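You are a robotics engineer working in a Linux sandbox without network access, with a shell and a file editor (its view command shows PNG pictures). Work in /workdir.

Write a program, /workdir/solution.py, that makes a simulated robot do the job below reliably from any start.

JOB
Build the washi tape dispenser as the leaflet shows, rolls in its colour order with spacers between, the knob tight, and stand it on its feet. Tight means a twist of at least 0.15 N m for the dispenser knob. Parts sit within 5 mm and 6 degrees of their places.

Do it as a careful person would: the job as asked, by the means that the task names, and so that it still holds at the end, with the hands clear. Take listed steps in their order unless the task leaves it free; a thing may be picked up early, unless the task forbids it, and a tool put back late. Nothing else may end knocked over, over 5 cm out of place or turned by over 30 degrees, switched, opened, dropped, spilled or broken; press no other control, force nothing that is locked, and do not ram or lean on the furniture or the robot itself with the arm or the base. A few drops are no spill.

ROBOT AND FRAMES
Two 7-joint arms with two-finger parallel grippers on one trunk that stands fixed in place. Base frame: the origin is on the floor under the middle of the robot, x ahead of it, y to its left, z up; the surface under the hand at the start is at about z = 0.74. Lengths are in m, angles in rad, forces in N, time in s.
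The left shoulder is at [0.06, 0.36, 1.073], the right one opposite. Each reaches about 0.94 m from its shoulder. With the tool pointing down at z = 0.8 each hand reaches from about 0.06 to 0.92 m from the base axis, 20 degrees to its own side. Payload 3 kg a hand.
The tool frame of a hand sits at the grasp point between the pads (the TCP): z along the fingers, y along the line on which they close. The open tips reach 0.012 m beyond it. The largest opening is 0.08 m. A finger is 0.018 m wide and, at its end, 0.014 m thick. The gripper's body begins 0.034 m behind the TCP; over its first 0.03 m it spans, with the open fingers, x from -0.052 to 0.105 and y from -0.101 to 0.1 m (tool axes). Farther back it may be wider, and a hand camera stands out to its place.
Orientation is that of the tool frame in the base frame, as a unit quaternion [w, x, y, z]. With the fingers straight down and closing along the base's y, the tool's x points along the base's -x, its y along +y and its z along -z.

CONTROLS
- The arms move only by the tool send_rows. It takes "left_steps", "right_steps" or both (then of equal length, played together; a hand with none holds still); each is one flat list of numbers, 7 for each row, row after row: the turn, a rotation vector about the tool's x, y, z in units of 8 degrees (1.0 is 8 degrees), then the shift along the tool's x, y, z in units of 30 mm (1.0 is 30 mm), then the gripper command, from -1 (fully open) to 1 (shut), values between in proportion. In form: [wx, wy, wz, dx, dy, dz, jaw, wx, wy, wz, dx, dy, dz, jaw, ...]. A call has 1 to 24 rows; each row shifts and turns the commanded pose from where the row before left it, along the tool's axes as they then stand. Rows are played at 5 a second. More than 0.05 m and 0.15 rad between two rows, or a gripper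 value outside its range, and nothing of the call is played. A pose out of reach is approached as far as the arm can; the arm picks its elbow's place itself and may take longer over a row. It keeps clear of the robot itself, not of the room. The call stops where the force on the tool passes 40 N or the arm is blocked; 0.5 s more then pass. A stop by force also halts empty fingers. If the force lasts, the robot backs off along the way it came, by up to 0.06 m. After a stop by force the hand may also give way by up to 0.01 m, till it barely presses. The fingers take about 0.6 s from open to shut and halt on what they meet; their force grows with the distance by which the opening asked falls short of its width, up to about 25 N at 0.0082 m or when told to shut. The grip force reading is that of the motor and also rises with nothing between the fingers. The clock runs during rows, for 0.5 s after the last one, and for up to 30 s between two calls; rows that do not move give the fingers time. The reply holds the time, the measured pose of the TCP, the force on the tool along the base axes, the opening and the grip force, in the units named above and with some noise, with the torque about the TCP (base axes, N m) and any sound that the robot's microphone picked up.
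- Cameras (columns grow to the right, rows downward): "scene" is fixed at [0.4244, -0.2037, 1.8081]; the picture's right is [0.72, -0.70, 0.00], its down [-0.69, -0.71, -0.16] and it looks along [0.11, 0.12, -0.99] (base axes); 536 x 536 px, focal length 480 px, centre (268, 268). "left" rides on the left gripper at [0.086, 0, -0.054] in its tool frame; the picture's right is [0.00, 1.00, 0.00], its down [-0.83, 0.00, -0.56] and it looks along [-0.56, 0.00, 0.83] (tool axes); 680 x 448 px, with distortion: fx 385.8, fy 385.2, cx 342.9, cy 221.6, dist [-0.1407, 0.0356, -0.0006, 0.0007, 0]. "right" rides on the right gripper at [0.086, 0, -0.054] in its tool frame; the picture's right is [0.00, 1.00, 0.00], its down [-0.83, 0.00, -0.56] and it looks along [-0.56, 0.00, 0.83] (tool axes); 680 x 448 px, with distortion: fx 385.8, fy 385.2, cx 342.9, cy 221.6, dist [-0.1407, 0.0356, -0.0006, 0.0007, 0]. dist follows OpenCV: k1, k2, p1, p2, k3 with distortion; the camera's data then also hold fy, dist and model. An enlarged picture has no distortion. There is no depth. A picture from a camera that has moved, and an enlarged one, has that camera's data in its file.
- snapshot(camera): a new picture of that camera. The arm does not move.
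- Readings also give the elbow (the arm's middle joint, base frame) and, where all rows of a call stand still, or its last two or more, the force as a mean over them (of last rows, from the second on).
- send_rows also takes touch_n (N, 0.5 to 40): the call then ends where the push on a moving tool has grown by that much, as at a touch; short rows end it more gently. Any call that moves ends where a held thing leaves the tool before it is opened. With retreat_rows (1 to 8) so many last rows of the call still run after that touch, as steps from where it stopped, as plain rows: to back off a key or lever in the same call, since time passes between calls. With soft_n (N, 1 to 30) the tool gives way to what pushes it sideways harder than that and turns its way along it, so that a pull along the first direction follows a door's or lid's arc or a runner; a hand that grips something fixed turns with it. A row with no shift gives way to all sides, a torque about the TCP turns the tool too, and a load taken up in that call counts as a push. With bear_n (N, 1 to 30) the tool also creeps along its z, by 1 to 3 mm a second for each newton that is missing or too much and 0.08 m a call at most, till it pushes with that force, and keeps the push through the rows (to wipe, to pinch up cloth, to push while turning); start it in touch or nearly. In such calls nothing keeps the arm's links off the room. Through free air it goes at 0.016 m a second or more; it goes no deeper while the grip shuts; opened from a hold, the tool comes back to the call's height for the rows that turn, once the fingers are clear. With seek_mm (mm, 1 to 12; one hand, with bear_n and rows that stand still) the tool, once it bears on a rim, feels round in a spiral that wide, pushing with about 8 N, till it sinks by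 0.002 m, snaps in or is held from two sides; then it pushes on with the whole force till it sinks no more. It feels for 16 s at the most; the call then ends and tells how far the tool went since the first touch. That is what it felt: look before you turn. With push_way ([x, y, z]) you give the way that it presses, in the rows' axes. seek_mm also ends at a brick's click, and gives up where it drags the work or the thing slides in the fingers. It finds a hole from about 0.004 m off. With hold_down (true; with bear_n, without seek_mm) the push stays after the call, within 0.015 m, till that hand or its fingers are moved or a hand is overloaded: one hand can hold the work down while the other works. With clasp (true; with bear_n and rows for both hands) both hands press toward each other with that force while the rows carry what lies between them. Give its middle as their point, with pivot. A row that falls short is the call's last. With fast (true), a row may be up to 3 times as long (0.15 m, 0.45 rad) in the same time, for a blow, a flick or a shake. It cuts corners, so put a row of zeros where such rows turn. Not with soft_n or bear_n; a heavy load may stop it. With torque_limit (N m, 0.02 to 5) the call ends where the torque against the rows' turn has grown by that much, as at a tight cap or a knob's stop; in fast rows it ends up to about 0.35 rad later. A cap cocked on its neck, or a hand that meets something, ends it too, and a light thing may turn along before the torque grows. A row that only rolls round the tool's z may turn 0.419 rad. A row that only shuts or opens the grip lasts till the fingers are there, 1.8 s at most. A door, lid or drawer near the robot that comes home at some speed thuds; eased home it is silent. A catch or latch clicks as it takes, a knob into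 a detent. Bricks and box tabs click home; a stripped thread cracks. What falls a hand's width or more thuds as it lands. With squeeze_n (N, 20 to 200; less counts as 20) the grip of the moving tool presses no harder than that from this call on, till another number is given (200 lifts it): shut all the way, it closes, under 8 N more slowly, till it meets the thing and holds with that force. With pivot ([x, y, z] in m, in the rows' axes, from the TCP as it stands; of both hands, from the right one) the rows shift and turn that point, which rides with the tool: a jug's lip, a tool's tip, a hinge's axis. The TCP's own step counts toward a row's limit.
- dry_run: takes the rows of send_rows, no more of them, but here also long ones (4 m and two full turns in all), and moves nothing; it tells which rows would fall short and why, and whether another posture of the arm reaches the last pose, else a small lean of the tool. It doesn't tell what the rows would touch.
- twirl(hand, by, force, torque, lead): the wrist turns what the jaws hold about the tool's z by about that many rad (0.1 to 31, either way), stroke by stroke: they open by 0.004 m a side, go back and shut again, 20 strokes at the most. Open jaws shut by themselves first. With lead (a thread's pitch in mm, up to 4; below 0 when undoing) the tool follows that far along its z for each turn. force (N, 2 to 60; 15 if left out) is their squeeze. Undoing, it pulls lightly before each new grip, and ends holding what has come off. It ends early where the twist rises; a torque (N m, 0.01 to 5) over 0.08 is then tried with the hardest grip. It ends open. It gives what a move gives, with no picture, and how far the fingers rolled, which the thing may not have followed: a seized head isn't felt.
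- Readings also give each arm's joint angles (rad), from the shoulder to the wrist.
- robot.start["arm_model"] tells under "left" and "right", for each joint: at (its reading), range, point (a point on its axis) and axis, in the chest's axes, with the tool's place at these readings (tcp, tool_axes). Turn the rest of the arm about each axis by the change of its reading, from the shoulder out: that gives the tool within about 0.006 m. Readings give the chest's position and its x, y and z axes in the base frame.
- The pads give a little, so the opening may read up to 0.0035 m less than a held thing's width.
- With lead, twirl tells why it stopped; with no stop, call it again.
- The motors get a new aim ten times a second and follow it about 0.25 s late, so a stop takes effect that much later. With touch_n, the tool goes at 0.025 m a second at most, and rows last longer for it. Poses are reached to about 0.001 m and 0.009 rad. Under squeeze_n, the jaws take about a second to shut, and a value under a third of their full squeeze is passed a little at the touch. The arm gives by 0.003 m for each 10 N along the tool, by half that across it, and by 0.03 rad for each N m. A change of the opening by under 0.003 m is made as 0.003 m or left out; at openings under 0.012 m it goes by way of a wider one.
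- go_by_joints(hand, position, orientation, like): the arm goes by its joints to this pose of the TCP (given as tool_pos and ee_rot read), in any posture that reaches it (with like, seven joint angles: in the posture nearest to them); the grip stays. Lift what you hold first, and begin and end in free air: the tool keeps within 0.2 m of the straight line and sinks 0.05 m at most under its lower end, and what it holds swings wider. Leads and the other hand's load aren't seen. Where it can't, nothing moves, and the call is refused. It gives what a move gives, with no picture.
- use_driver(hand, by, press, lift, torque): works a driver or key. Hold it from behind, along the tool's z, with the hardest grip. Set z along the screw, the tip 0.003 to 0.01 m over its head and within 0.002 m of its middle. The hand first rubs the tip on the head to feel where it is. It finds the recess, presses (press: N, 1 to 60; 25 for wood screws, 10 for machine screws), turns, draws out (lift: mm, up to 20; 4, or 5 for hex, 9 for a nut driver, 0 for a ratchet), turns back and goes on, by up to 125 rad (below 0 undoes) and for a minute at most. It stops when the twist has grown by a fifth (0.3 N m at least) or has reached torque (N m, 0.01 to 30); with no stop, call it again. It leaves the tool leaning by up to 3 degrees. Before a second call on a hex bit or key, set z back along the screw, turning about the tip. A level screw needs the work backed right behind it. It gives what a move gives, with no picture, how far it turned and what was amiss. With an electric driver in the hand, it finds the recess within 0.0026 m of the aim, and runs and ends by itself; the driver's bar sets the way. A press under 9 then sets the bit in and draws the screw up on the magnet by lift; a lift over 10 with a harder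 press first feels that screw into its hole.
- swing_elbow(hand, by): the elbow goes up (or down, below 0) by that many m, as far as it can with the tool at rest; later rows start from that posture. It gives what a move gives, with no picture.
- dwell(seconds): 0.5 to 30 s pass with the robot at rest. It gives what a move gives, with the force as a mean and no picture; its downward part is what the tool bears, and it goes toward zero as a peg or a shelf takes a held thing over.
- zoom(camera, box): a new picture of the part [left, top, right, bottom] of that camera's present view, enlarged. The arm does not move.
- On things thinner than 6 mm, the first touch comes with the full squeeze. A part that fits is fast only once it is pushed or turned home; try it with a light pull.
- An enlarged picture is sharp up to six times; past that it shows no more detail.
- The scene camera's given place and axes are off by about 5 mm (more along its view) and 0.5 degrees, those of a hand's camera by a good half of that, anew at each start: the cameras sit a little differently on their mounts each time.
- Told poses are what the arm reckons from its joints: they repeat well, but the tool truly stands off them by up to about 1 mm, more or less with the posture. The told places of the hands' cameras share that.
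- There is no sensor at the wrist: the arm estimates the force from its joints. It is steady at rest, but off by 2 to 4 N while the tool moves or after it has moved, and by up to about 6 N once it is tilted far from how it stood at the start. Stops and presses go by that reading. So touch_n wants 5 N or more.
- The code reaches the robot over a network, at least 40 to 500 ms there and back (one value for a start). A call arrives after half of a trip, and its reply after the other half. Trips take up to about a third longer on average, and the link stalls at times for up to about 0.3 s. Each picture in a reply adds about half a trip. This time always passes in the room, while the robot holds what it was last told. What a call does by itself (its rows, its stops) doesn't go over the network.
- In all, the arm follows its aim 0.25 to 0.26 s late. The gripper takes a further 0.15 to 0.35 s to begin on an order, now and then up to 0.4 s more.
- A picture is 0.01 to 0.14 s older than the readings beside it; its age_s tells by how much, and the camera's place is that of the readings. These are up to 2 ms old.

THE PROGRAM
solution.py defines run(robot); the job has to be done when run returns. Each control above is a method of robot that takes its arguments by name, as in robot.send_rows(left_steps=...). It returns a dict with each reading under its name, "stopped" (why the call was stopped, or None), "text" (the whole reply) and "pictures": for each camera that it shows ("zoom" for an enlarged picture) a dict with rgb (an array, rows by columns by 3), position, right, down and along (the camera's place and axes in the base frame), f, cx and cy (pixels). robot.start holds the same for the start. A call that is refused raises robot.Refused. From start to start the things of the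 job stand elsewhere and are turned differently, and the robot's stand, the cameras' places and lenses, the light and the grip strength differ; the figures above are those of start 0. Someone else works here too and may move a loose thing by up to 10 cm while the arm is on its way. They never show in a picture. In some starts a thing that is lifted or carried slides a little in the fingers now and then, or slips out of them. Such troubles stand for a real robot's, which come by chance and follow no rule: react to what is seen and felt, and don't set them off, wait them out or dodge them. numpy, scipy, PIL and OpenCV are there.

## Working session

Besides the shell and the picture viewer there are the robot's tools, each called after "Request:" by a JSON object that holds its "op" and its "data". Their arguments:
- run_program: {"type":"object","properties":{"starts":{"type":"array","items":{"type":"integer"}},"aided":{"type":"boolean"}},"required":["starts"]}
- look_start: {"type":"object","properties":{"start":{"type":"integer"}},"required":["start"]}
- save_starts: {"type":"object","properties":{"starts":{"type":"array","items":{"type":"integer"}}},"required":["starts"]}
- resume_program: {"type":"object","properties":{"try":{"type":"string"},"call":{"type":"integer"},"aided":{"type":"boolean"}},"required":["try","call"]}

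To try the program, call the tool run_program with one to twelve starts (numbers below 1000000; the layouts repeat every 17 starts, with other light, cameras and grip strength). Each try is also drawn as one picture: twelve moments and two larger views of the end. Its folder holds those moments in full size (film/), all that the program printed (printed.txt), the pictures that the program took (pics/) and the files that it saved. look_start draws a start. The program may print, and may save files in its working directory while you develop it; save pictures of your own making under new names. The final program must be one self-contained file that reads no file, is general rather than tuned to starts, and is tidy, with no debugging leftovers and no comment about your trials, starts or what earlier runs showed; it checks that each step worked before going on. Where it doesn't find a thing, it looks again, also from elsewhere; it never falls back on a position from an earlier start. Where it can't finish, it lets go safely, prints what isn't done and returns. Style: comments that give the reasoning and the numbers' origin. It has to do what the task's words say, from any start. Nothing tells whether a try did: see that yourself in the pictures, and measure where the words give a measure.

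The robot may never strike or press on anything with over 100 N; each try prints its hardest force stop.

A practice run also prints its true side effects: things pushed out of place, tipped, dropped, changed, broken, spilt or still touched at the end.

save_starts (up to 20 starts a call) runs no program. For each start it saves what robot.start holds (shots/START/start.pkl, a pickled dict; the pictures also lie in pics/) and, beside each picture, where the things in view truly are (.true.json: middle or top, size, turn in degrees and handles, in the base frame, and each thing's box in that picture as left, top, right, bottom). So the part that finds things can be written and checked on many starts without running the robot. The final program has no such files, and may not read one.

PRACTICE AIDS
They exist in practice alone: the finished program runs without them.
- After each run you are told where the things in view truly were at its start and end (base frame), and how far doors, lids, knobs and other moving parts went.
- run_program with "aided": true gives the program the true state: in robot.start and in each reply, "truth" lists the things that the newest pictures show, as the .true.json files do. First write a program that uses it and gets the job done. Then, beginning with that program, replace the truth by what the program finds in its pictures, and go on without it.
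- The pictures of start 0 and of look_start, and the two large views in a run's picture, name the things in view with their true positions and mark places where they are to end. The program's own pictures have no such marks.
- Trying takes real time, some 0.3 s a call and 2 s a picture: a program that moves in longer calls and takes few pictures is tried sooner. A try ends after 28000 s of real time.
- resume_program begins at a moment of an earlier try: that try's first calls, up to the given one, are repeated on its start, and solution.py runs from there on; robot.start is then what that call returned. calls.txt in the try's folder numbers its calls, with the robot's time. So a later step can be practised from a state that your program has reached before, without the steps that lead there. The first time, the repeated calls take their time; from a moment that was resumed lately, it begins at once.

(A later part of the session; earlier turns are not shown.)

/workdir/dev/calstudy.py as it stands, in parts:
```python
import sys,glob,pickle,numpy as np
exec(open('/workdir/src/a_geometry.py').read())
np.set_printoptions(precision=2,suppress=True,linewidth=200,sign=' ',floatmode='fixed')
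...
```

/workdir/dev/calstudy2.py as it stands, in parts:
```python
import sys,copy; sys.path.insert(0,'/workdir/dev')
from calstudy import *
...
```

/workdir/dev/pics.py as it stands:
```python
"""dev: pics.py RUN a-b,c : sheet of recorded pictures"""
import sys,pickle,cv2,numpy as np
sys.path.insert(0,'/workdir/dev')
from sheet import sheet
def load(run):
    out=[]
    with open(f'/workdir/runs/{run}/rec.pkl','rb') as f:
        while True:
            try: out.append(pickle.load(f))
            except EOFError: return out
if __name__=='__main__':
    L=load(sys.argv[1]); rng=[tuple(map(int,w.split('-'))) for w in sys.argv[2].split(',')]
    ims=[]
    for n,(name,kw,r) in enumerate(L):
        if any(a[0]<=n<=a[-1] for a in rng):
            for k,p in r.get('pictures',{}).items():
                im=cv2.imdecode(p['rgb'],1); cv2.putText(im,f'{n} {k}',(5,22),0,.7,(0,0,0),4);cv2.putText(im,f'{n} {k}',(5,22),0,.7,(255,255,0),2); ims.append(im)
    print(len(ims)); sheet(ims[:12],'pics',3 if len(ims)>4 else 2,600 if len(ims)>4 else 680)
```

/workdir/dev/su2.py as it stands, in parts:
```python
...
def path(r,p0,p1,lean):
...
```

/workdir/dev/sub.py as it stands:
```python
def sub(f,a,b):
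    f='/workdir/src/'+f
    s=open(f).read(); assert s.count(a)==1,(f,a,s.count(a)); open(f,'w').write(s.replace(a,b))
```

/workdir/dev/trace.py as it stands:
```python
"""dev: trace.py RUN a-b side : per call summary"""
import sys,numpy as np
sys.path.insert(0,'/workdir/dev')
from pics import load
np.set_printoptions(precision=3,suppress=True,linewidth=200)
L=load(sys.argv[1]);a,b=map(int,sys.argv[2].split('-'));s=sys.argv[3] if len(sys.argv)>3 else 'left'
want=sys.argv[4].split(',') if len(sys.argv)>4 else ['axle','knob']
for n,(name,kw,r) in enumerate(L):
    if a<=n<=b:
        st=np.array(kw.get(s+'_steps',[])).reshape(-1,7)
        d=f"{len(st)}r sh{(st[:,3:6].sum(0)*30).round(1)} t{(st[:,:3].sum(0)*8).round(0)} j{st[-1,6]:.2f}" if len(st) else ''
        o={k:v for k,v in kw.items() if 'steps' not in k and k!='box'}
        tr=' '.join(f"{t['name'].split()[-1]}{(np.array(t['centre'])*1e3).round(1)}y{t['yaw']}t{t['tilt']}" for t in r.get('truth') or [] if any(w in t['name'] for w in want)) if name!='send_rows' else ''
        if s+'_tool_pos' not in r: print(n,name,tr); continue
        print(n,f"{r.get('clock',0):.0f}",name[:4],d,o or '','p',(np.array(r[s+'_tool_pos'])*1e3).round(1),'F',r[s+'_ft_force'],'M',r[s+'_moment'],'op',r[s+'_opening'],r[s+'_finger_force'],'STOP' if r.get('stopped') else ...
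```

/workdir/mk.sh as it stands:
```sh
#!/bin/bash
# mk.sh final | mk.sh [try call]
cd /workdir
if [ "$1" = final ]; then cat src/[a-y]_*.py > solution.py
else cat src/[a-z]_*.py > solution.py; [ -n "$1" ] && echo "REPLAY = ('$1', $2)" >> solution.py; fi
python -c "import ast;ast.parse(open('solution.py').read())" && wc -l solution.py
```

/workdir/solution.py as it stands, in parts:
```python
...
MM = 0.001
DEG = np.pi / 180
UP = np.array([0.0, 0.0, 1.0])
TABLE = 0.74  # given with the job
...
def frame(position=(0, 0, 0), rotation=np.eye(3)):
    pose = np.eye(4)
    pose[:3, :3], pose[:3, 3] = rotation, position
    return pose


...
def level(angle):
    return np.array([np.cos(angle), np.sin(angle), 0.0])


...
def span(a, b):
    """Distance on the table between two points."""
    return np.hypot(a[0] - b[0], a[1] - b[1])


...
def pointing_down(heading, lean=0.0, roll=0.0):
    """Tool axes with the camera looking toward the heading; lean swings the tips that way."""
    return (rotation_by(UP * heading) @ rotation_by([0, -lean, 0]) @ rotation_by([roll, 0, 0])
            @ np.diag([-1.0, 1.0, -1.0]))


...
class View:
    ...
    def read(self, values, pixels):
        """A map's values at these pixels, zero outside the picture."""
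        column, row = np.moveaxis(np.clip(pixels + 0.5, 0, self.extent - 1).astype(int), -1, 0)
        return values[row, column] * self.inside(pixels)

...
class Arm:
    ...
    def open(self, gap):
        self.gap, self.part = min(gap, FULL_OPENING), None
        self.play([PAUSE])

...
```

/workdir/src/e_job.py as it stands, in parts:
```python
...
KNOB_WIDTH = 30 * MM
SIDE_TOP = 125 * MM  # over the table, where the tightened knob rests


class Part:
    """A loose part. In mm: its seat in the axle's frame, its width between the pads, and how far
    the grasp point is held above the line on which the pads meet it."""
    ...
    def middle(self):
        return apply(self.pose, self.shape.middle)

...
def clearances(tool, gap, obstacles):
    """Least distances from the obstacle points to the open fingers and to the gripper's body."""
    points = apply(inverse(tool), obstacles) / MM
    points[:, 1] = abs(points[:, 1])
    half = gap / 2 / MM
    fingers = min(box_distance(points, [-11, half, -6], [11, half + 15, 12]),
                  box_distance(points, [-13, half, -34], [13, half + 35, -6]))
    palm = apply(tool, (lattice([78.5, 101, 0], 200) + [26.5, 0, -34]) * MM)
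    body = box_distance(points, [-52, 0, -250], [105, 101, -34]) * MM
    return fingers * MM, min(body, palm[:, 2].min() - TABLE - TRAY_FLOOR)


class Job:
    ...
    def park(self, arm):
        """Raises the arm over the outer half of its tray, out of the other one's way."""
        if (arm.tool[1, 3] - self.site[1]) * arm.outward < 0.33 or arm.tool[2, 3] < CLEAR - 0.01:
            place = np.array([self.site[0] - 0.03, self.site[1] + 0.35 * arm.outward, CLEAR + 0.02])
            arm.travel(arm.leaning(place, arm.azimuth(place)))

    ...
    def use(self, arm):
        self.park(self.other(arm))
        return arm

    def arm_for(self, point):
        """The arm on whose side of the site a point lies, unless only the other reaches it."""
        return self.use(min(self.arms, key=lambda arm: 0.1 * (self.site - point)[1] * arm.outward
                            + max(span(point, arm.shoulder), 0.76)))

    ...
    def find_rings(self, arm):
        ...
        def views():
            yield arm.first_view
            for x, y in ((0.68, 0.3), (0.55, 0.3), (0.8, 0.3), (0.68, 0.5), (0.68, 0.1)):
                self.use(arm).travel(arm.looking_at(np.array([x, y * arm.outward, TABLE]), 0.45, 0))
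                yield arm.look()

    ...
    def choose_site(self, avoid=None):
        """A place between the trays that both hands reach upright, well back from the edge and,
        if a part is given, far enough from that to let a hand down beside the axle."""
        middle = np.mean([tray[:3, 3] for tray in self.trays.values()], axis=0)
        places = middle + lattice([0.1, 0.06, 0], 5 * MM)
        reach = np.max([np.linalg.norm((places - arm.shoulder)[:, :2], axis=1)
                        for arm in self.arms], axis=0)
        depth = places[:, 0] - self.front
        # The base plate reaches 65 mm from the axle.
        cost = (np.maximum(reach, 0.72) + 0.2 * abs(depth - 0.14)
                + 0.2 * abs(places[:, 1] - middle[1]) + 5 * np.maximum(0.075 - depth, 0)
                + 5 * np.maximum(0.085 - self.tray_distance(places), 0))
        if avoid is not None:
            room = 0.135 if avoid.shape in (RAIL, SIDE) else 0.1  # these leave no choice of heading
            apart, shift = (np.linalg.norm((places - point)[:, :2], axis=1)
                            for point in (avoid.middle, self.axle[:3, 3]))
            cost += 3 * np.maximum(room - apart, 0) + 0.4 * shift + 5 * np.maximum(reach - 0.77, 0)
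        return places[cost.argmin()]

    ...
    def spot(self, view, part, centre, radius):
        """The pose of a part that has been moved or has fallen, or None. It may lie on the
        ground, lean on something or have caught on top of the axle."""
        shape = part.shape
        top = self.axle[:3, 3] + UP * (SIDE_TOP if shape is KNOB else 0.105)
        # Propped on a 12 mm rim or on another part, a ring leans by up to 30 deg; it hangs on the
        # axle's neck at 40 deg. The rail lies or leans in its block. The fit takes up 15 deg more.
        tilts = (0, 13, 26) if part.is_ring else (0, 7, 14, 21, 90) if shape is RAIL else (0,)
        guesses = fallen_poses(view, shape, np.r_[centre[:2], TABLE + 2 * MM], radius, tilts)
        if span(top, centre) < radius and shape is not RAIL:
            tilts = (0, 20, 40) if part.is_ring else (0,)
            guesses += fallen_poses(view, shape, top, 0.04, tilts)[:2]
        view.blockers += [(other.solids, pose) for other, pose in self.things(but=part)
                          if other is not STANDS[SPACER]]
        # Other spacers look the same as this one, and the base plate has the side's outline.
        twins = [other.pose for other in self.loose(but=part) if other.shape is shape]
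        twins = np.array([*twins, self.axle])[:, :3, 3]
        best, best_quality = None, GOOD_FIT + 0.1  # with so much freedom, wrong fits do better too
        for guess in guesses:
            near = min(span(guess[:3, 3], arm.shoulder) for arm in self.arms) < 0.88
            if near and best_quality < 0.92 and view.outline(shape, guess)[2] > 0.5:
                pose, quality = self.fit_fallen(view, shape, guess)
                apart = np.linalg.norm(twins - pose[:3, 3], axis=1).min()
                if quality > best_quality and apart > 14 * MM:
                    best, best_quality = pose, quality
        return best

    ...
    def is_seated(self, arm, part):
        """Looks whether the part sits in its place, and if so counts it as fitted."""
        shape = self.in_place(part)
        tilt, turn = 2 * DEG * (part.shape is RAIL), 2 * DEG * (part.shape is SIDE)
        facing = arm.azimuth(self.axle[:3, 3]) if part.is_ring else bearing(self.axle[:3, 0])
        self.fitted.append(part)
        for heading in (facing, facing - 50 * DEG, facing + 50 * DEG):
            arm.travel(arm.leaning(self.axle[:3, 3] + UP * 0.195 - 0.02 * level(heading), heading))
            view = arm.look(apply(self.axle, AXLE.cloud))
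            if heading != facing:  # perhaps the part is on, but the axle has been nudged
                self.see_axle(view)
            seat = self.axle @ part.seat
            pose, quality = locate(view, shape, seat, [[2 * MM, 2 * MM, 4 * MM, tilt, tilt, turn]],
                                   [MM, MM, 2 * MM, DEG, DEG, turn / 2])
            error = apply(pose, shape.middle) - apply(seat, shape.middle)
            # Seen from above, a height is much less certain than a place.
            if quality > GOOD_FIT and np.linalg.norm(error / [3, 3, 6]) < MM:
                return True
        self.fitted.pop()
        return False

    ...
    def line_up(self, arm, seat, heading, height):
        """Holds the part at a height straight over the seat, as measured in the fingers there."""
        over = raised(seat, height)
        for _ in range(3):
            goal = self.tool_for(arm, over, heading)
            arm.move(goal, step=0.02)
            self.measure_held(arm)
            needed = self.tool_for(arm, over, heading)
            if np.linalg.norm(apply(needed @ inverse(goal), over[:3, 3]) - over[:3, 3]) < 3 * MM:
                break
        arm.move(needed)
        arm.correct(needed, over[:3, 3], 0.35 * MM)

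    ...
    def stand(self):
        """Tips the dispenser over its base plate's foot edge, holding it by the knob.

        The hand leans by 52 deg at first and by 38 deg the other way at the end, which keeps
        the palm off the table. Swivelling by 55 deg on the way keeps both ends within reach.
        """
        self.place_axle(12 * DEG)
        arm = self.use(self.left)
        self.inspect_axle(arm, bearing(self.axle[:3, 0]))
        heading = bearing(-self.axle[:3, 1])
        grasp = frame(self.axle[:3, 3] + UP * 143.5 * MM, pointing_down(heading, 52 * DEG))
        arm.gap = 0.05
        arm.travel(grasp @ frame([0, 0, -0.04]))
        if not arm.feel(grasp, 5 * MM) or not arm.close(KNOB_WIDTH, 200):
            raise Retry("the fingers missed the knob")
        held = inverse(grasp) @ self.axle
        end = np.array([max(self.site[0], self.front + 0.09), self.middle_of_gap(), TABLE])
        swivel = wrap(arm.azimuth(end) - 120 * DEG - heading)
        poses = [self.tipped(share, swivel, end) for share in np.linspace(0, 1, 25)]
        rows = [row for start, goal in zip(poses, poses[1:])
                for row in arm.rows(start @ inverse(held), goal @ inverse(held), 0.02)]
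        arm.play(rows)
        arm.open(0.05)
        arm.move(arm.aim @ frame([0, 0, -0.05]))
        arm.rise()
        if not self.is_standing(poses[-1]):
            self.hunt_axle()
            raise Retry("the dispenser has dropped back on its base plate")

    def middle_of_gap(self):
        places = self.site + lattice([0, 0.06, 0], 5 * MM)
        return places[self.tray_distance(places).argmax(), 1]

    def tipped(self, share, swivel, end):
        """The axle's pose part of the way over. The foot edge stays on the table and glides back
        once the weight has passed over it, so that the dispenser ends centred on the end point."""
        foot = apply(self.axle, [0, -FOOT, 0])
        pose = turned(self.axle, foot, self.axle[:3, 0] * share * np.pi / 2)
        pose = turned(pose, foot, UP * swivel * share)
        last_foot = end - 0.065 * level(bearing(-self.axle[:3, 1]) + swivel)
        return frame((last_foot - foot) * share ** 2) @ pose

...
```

```bash
cd /workdir && for r in 124 112 116 117; do echo == $r; tail -n +4 runs/027_start$r/log.txt | grep -v "calibrate\|choose_site" | cut -c1-200; done; python dev/trace.py 027_start124 40-58 right axle | cut -c1-230
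```

```text
== 124
[30 t=50 w=92] survey site [0.7138 0.0008 0.74  ] front 0.639 trays ['[768.3 221.6 740. ] yaw -4.3 tilt 0.0', '[ 789.3 -320.1  740. ] yaw 0.0 tilt 0.0'] missing []
      fit see_axle q=0.88 c=0.99 moved [ 0.3  0.2 -0.2]
[40 t=70 w=122] see_axle True [856.1 -83.7 740. ] yaw 115.4 tilt 0.0 true dispenser axle d=[ 0.2 -0.2  0. ] yaw 25.0 tilt 0
[43 t=77 w=128] close right True 0.0284 F -0.1
      fit see_axle q=0.95 c=0.99 moved [ 0.1 -0.9 -0.1]
[48 t=85 w=143] see_axle True [714.6   0.3 740. ] yaw 115.3 tilt 0.0 true dispenser axle d=[ 0.7 -0.2  0. ] yaw 26.0 tilt 0
      fit see_axle q=0.93 c=0.99 moved [ 0.   0.1 -0.4]
[51 t=90 w=151] see_axle True [714.6   0.4 740. ] yaw 115.2 tilt 0.0 true dispenser axle d=[ 0.7 -0.   0. ] yaw 26.0 tilt 0
[54 t=97 w=158] close left True 0.0284 F 0.3
      fit see_axle q=0.95 c=0.99 moved [ 0.7  0.  -0.1]
[59 t=106 w=174] see_axle True [715.3   0.9 740. ] yaw -3.3 tilt 0.0 true dispenser axle d=[ 0.7 -0.4 -0. ] yaw -93.0 tilt 0
end wall 22:29:47
== 112
[30 t=57 w=95] survey site [ 0.6838 -0.0004  0.74  ] front 0.606 trays ['[754.5 256.2 740. ] yaw -2.6 tilt 0.0', '[ 733.2 -276.9  740. ] yaw 0.0 tilt 0.0'] missing []
      fit see_axle q=0.93 c=0.98 moved [-1.2 -0.7  0. ]
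[36 t=72 w=115] see_axle True [795.   -2.1 740. ] yaw 152.9 tilt 0.0 true dispenser axle d=[-0.9 -1.  -0. ] yaw 63.0 tilt 0
[39 t=80 w=123] close right True 0.028 F 2.4
      fit see_axle q=0.95 c=0.98 moved [ 0.3 -0.3  0. ]
[44 t=88 w=137] see_axle True [684.   -0.3 740. ] yaw 153.0 tilt 0.0 true dispenser axle d=[-0.9 -0.2  0. ] yaw 63.0 tilt 0
      fit see_axle q=0.95 c=0.99 moved [ 0.3 -0.3 -0.3]
[46 t=91 w=143] see_axle True [684.4  -0.6 740. ] yaw 152.4 tilt 0.0 true dispenser axle d=[-0.6 -0.6  0. ] yaw 63.0 tilt 0
[49 t=100 w=151] close right True 0.0285 F 2.8
      fit see_axle q=0.95 c=0.99 moved [-0.2 -0.1 -0. ]
[54 t=112 w=170] see_axle True [683.6  -0.3 740. ] yaw -4.8 tilt 0.0 true dispenser axle d=[-0.  -0.2  0. ] yaw -94.0 tilt 0
end wall 22:29:41
== 116
[30 t=48 w=90] survey site [ 0.679  -0.0074  0.74  ] front 0.603 trays ['[736.9 234.8 740. ] yaw -4.3 tilt 0.0', '[ 751.1 -329.5  740. ] yaw -1.0 tilt 0.0'] missing []
      fit see_axle q=0.87 c=0.97 moved [1.2 1.  0.1]
[40 t=66 w=121] see_axle True [841.2 -95.8 740. ] yaw 65.0 tilt 0.0 true dispenser axle d=[-0.3  1.  -0. ] yaw -24.0 tilt 0
[43 t=73 w=128] close right True 0.0284 F -0.8
      fit see_axle q=0.95 c=0.99 moved [-1.  -0.3  0.1]
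[48 t=81 w=141] see_axle True [678.5  -8.4 740. ] yaw 65.6 tilt 0.0 true dispenser axle d=[-0.8  0.4  0. ] yaw -24.0 tilt 0
      fit see_axle q=0.92 c=0.97 moved [ 0.4 -0.2 -0.1]
[50 t=83 w=146] see_axle True [679.   -8.6 740. ] yaw 65.5 tilt 0.0 true dispenser axle d=[-0.4  0.2  0. ] yaw -24.0 tilt 0
[53 t=90 w=153] close right True 0.0284 F -0.6
      fit see_axle q=0.96 c=0.97 moved [ 0.7  0.2 -0. ]
[58 t=97 w=166] see_axle True [679.6  -7.5 740. ] yaw -5.7 tilt 0.0 true dispenser axle d=[-0.1 -0.2  0. ] yaw -95.0 tilt 0
end wall 22:29:32
== 117
[30 t=48 w=89] survey site [0.7143 0.0551 0.74  ] front 0.638 trays ['[766.9 372.5 740. ] yaw -2.6 tilt 0.0', '[ 791.7 -172.2  740. ] yaw -2.6 tilt 0.0'] missing []
      fit see_axle q=0.95 c=0.83 moved [ 0.3 -0.5 -0.7]
[35 t=59 w=107] see_axle True [730.1 122.9 740. ] yaw -121.7 tilt 0.0 true dispenser axle d=[ 0.  -0.4  0. ] yaw 148.0 tilt 0
[38 t=66 w=115] close left True 0.0283 F 0.9
      fit see_axle q=0.96 c=0.99 moved [-1.6 -1.7 -0.7]
[43 t=76 w=130] see_axle True [713.6  52.6 740. ] yaw -11.1 tilt 0.0 true dispenser axle d=[0.9 0.  0. ] yaw -101.0 tilt 0
end wall 22:29:03
40 snapshot axle[863. -94. 808.]y25.0t0
41 72 send 2r sh[19.9  0.1 29.7] t[0. 3. 0.] j-0.22  p [855.8 -83.2 906.3] F [-2.4, -1.4, 1.0] M [0.13, -0.08, 0.14] op 0.049 0.1  
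42 75 send 12r sh[15.7 -0.  54.8] t[-0. -0.  0.] j-0.22 {'touch_n': 10.0} p [855.6 -83.3 848.9] F [-1.4, -1.1, -0.2] M [0.11, -0.17, 0.08] op 0.049 0.1  
43 77 send 1r sh[0. 0. 0.] t[0. 0. 0.] j1.00 {'squeeze_n': 20} p [855.6 -83.4 849. ] F [-1.3, -1.1, -0.1] M [0.12, -0.14, 0.08] op 0.0284 17.8  
44 80 send 14r sh[101.8 126.5 -32.3] t[ 0. -0. -0.] j1.00  p [714.5   1.1 853.2] F [-0.9, -1.2, 0.0] M [0.21, -0.01, -0.09] op 0.0284 17.5  
45 81 send 1r sh[ 0.8 -0.   2.9] t[-0.  0.  0.] j1.00 {'touch_n': 10.0} p [714.7   1.2 849.4] F [0.2, -0.4, 0.5] M [0.06, 0.11, 0.0] op 0.0284 17.8  
46 82 send 1r sh[0. 0. 0.] t[0. 0. 0.] j-0.22  p [714.7   1.2 849.5] F [0.1, -0.3, 1.4] M [0.05, 0.1, 0.0] op 0.0482 0.1  
47 85 send 8r sh[-34.5   1.2 -85.8] t[ -1.  16. -10.] j-0.22  p [723.3   6.8 939.7] F [-1.9, -0.5, -0.2] M [0.11, -0.25, -0.01] op 0.0482 0.1  
48 snapshot axle[721. -10. 808.]y26.0t0
49 88 send 11r sh[ 135.5 -327.4   -9.6] t[-0. -0. 28.] j-0.22  p [ 683.2 -349.1  949.1] F [-0.6, -1.0, 0.8] M [0.28, 0.03, 0.04] op 0.0482 0.0  
50 90 send   p [ 683.3 -348.8  949.5] F [0.6, 0.9, 0.2] M [0.07, 0.02, -0.03] op 0.0482 0.1  
51 snapshot axle[721. -10. 808.]y26.0t0
52 92 send   p [ 683.4 -349.1  949.4] F [0.6, 0.5, -0.8] M [0.11, 0.04, 0.0] op 0.0482 0.1  
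53 95 send  {'touch_n': 10.0} p [ 683.4 -349.1  949.4] F [0.6, 0.5, -0.8] M [0.11, 0.04, 0.0] op 0.0482 0.1  
54 97 send  {'squeeze_n': 20} p [ 683.4 -349.1  949.4] F [0.6, 0.5, -0.7] M [0.12, 0.04, 0.0] op 0.0482 0.1  
55 101 send   p [ 683.3 -349.1  949.5] F [1.1, -0.1, -0.4] M [0.17, 0.11, -0.01] op 0.0482 0.0  
56 102 send  {'touch_n': 10.0} p [ 683.5 -349.2  949.4] F [1.3, -0.2, -0.5] M [0.18, 0.14, -0.02] op 0.0482 0.1  
57 104 send   p [ 683.4 -349.1  949.4] F [1.3, -0.2, -0.3] M [0.18, 0.14, -0.02] op 0.0482 0.1  
58 106 send   p [ 683.4 -349.1  949.4] F [0.1, -0.5, -1.3] M [0.23, 0.06, -0.04] op 0.0482 0.0  
```

```bash
cd /workdir && ./mk.sh final && (python -m pyflakes solution.py 2>&1 | head; python -m pycodestyle --max-line-length=100 solution.py 2>&1 | head) ; python - <<'EOF'
import ast,re,collections
s=open('/workdir/solution.py').read()
t=ast.parse(s)
names=collections.Counter(re.findall(r'[A-Za-z_]\w*',re.sub(r'#.*','',s)))
for n in ast.walk(t):
    if isinstance(n,(ast.FunctionDef,ast.ClassDef)) and names[n.name]<2: print('unused def',n.name)
    if isinstance(n,ast.Name) and isinstance(n.ctx,ast.Store) and names[n.id]<2: print('unused name',n.id,n.lineno)
    if isinstance(n,ast.Attribute) and isinstance(n.ctx,ast.Store) and names[n.attr]<2: print('unused attr',n.attr,n.lineno)
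    if isinstance(n,ast.FunctionDef):
        body=' '.join(ast.dump(b) for b in n.body)
        for a in n.args.args:
            if a.arg!='self' and f"id='{a.arg}'" not in body: print('unused arg',n.name,a.arg)
print(max(len(l) for l in s.split('\n')))
print([i for i,l in enumerate(s.split('\n')) if l!=l.rstrip()])
print(re.findall(r'\n{4,}.*',s))
EOF
grep -n "print\|open(\|trial\|start [0-9]\|run [0-9]" solution.py | grep -v "arm.open\|giver.open"; grep -n "def move_axle" -A32 solution.py
```

```text
1866 solution.py
python3.13: No module named pyflakes
python3.13: No module named pycodestyle
unused def run
100
[]
['\n\n\n\n\n# -------------------------------------------------------------------------------------- arms']
496:        trial = turned(pose, basis[:3, 3], basis[:3, :3] @ turn)
498:        scores = view.scores(shape, trial, shifts, step) - 0.002 * np.linalg.norm(turn)
500:            best, best_score = frame(shifts[scores.argmax()]) @ trial, scores.max()
835:    def open(self, gap):
1016:                print(f"Trying again to {name}: {trouble}.")
1293:            if part.pose is not None:  # the cloth's print can pass for a part until it is enlarged
1504:        # After a real slide the old pose scores less by 1 or more; the cloth's print can tip the
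1864:        print(f"Stopped: {trouble}. Not done: {'; '.join(name for name, _ in job.todo)}.")
1531:    def move_axle(self):
1532-        place, (height, width) = self.axle[:3, 3], self.axle_grip()
1533-        arm = min(self.arms, key=lambda arm: span(place, arm.shoulder))
1534-        arm = self.use(self.left if self.fitted and span(place, self.left.shoulder) < 0.78 else arm)
1535-        # An upright hand shares the turn out evenly about the line from its shoulder. One that has
1536-        # to lean only draws the axle nearer, since pads that lean sideways would tip it.
1537-        turn = self.turn_due() if arm.spare_reach_over(place + UP * height) > 4 * MM else 0
1538-        heading = arm.azimuth(place) - 0.5 * turn
1539-        self.inspect_axle(arm, heading)
1540-        place = self.axle[:3, 3]
1541-        grasp = arm.leaning(place + UP * height, heading)
1542-        arm.gap = width + 0.02
1543-        arm.move(raised(grasp, AXLE_HEIGHT + 0.03 - height))
1544-        if not arm.feel(grasp, 5 * MM) or not arm.close(width):
1545-            raise Retry("the fingers missed the axle")
1546-        # Carried just clear of the cloth and the trays' rims, it stays upright should it slip.
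1547-        way = np.linspace(place, self.site, 8)
1548-        lift = 16 * MM if self.tray_distance(way).min() < 0.068 else 3 * MM
1549-        poses = [frame((self.site - place) * share) @ turned(grasp, place, UP * turn * share)
1550-                 for share in np.linspace(0, 1, 2 + int(abs(turn) / (100 * DEG)))]
1551-        carried = arm.move(*(raised(pose, lift) for pose in poses), step=0.015)
1552-        if carried:
1553-            arm.feel(poses[-1])
1554-        self.axle = standing(arm.tool @ inverse(grasp) @ self.axle)
1555-        arm.open(width + 0.02)
1556-        self.inspect_axle(arm, arm.azimuth(self.axle[:3, 3]))
1557-
1558-    def axle_grip(self):
1559-        """Height and width of the best hold on the axle as far as it is built."""
1560-        shapes = [part.shape for part in self.fitted]
1561-        if KNOB in shapes:
1562-            return 142.5 * MM, KNOB_WIDTH
1563-        if SIDE in shapes:
```

```bash
cd /workdir && cat > /tmp/e3.py <<'EOF'
import sys,re; sys.path.insert(0,'/workdir/dev')
from sub import sub
for f in ('a_geometry','b_shapes','c_vision','d_arm'):
    p=f'/workdir/src/{f}.py'; s=open(p).read().strip('\n')+'\n\n\n'; open(p,'w').write(s)
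p='/workdir/src/e_job.py'; s=open(p).read().strip('\n')+'\n'; open(p,'w').write(s)
J='e_job.py'
sub(J,'''SIDE_TOP = 125 * MM  # over the table, where the tightened knob rests
''','''SIDE_TOP = 125 * MM  # over the table, where the tightened knob rests
# From the shoulder, in plan: an upright hand reaches 0.8 m (arm_model), of which 30 mm are kept
# in hand, and one that leans by 25 deg reaches 0.88 m.
UPRIGHT_REACH, LEANING_REACH = 0.77, 0.88
''')
sub(J,'''    """Least distances from the obstacle points to the open fingers and to the gripper's body."""
''','''    """Least distances from the obstacle points to the open fingers and to the gripper's body.
    The sizes (mm) are those of the gripper's description, with the fingers a little enlarged."""
''')
sub(J,'''        """Raises the arm over the outer half of its tray, out of the other one's way."""
''','''        """Raises the arm over the outer half of its tray. There, 0.35 m aside, there is room for
        the other hand to turn over the site with its camera, which sweeps a radius of 0.15 m."""
''')
sub(J,'max(span(point, arm.shoulder), 0.76)))','max(span(point, arm.shoulder), UPRIGHT_REACH)))')
sub(J,'''            yield arm.first_view
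''','''            yield arm.first_view
            # Each of these views takes in about 0.5 m, so they cover the arm's half of the table.
''')
sub(J,'''        # The base plate reaches 65 mm from the axle.
''','''        # The base plate reaches 65 mm from the axle; 10 and 20 mm more keep it off the edge and the
        # trays. Within 0.72 m the wrist has room for every heading.
''')
sub(J,'''            cost += 3 * np.maximum(room - apart, 0) + 0.4 * shift + 5 * np.maximum(reach - 0.77, 0)
''','''            cost += 3 * np.maximum(room - apart, 0) + 5 * np.maximum(reach - UPRIGHT_REACH, 0)
            cost += 0.4 * shift
''')
sub(J,'for arm in self.arms) < 0.88','for arm in self.arms) < LEANING_REACH')
sub(J,'''        arm = min(self.arms, key=lambda arm: span(place, arm.shoulder))
        arm = self.use(self.left if self.fitted and span(place, self.left.shoulder) < 0.78 else arm)
''','''        arm = min(self.arms, key=lambda arm: span(place, arm.shoulder))
        if self.fitted and span(place, self.left.shoulder) < UPRIGHT_REACH:
            arm = self.left  # it has most of the work that follows
        self.use(arm)
''')
sub(J,'''        # Carried just clear of the cloth and the trays' rims, it stays upright should it slip.
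''','''        # Carried 3 mm over the cloth, or 4 mm over a rim that the base plate may reach, the axle
        # stays upright should it slip.
''')
sub(J,'''        """Height and width of the best hold on the axle as far as it is built."""
''','''        """Height and width of the best hold on the axle as far as it is built. The fingertips
        stay at least 1.5 mm over the shoulder or the topmost part."""
''')
sub(J,'''            # Seen from above, a height is much less certain than a place.
''','''            # The job allows 5 mm. Seen from above, a height is much less certain than a place.
''')
sub(J,'''        end = np.array([max(self.site[0], self.front + 0.09), self.middle_of_gap(), TABLE])
''','''        # Standing, the dispenser reaches up to 85 mm from its middle.
        end = np.array([max(self.site[0], self.front + 0.09), self.middle_of_gap(), TABLE])
''')
sub(J,'''        last_foot = end - 0.065 * level(''','''        last_foot = end - SIDE_TOP / 2 * level(''')
sub(J,'''        grasp = frame(self.axle[:3, 3] + UP * 143.5 * MM, pointing_down(heading, 52 * DEG))
''','''        # At the knob's top, the leaning fingertips stay 4 mm clear of the side.
        grasp = frame(self.axle[:3, 3] + UP * 143.5 * MM, pointing_down(heading, 52 * DEG))
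''')
sub(J,'''        """Holds the part at a height straight over the seat, as measured in the fingers there."""
''','''        """Holds the part at a height straight over the seat, as measured in the fingers there,
        to within half the 0.7 mm of play that the holes have."""
''')
EOF
python /tmp/e3.py && ./mk.sh final && awk 'length>100{print FNR": "$0}' solution.py; grep -n "def stand" -A48 src/e_job.py | sed -n 1,62p; python - <<'EOF'
import numpy as np
# lowest corner of a fingertip, leaning by 52 deg, at TCP 143.5 mm
print(143.5-12*np.cos(np.radians(52))-9*np.sin(np.radians(52))-125)
EOF
```

```text
1879 solution.py
915:    def stand(self):
916-        """Tips the dispenser over its base plate's foot edge, holding it by the knob.
917-
918-        The hand leans by 52 deg at first and by 38 deg the other way at the end, which keeps
919-        the palm off the table. Swivelling by 55 deg on the way keeps both ends within reach.
920-        """
921-        self.place_axle(12 * DEG)
922-        arm = self.use(self.left)
923-        self.inspect_axle(arm, bearing(self.axle[:3, 0]))
924-        heading = bearing(-self.axle[:3, 1])
925-        # At the knob's top, the leaning fingertips stay 4 mm clear of the side.
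926-        grasp = frame(self.axle[:3, 3] + UP * 143.5 * MM, pointing_down(heading, 52 * DEG))
927-        arm.gap = 0.05
928-        arm.travel(grasp @ frame([0, 0, -0.04]))
929-        if not arm.feel(grasp, 5 * MM) or not arm.close(KNOB_WIDTH, 200):
930-            raise Retry("the fingers missed the knob")
931-        held = inverse(grasp) @ self.axle
932-        # Standing, the dispenser reaches up to 85 mm from its middle.
933-        end = np.array([max(self.site[0], self.front + 0.09), self.middle_of_gap(), TABLE])
934-        swivel = wrap(arm.azimuth(end) - 120 * DEG - heading)
935-        poses = [self.tipped(share, swivel, end) for share in np.linspace(0, 1, 25)]
936-        rows = [row for start, goal in zip(poses, poses[1:])
937-                for row in arm.rows(start @ inverse(held), goal @ inverse(held), 0.02)]
938-        arm.play(rows)
939-        arm.open(0.05)
940-        arm.move(arm.aim @ frame([0, 0, -0.05]))
941-        arm.rise()
942-        if not self.is_standing(poses[-1]):
943-            self.hunt_axle()
944-            raise Retry("the dispenser has dropped back on its base plate")
945-
946-    def middle_of_gap(self):
947-        places = self.site + lattice([0, 0.06, 0], 5 * MM)
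948-        return places[self.tray_distance(places).argmax(), 1]
949-
950-    def tipped(self, share, swivel, end):
951-        """The axle's pose part of the way over. The foot edge stays on the table and glides back
952-        once the weight has passed over it, so that the dispenser ends centred on the end point."""
953-        foot = apply(self.axle, [0, -FOOT, 0])
954-        pose = turned(self.axle, foot, self.axle[:3, 0] * share * np.pi / 2)
955-        pose = turned(pose, foot, UP * swivel * share)
956-        last_foot = end - SIDE_TOP / 2 * level(bearing(-self.axle[:3, 1]) + swivel)
957-        return frame((last_foot - foot) * share ** 2) @ pose
958-
959-    def is_standing(self, pose):
960-        shape = self.dispenser()
961-        for view, _ in itertools.islice(self.lookouts(apply(pose, UP * 0.07)), 3):
962-            _, quality = locate_resting(view, Shape(shape.solids, shape.covers, (0, 0, 70)), pose,
963-                                        0.03, 20 * DEG)
4.019965513631604
```

```bash
cd /workdir && sed -i 's/and one that leans by 25 deg reaches 0.88 m\./and one that leans by 25 deg about 0.88 m./' src/e_job.py && ./mk.sh final && mkdir -p keep/src_028 && cp src/*.py keep/src_028/ && cp solution.py keep/final_028.py
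```

```text
1879 solution.py
```

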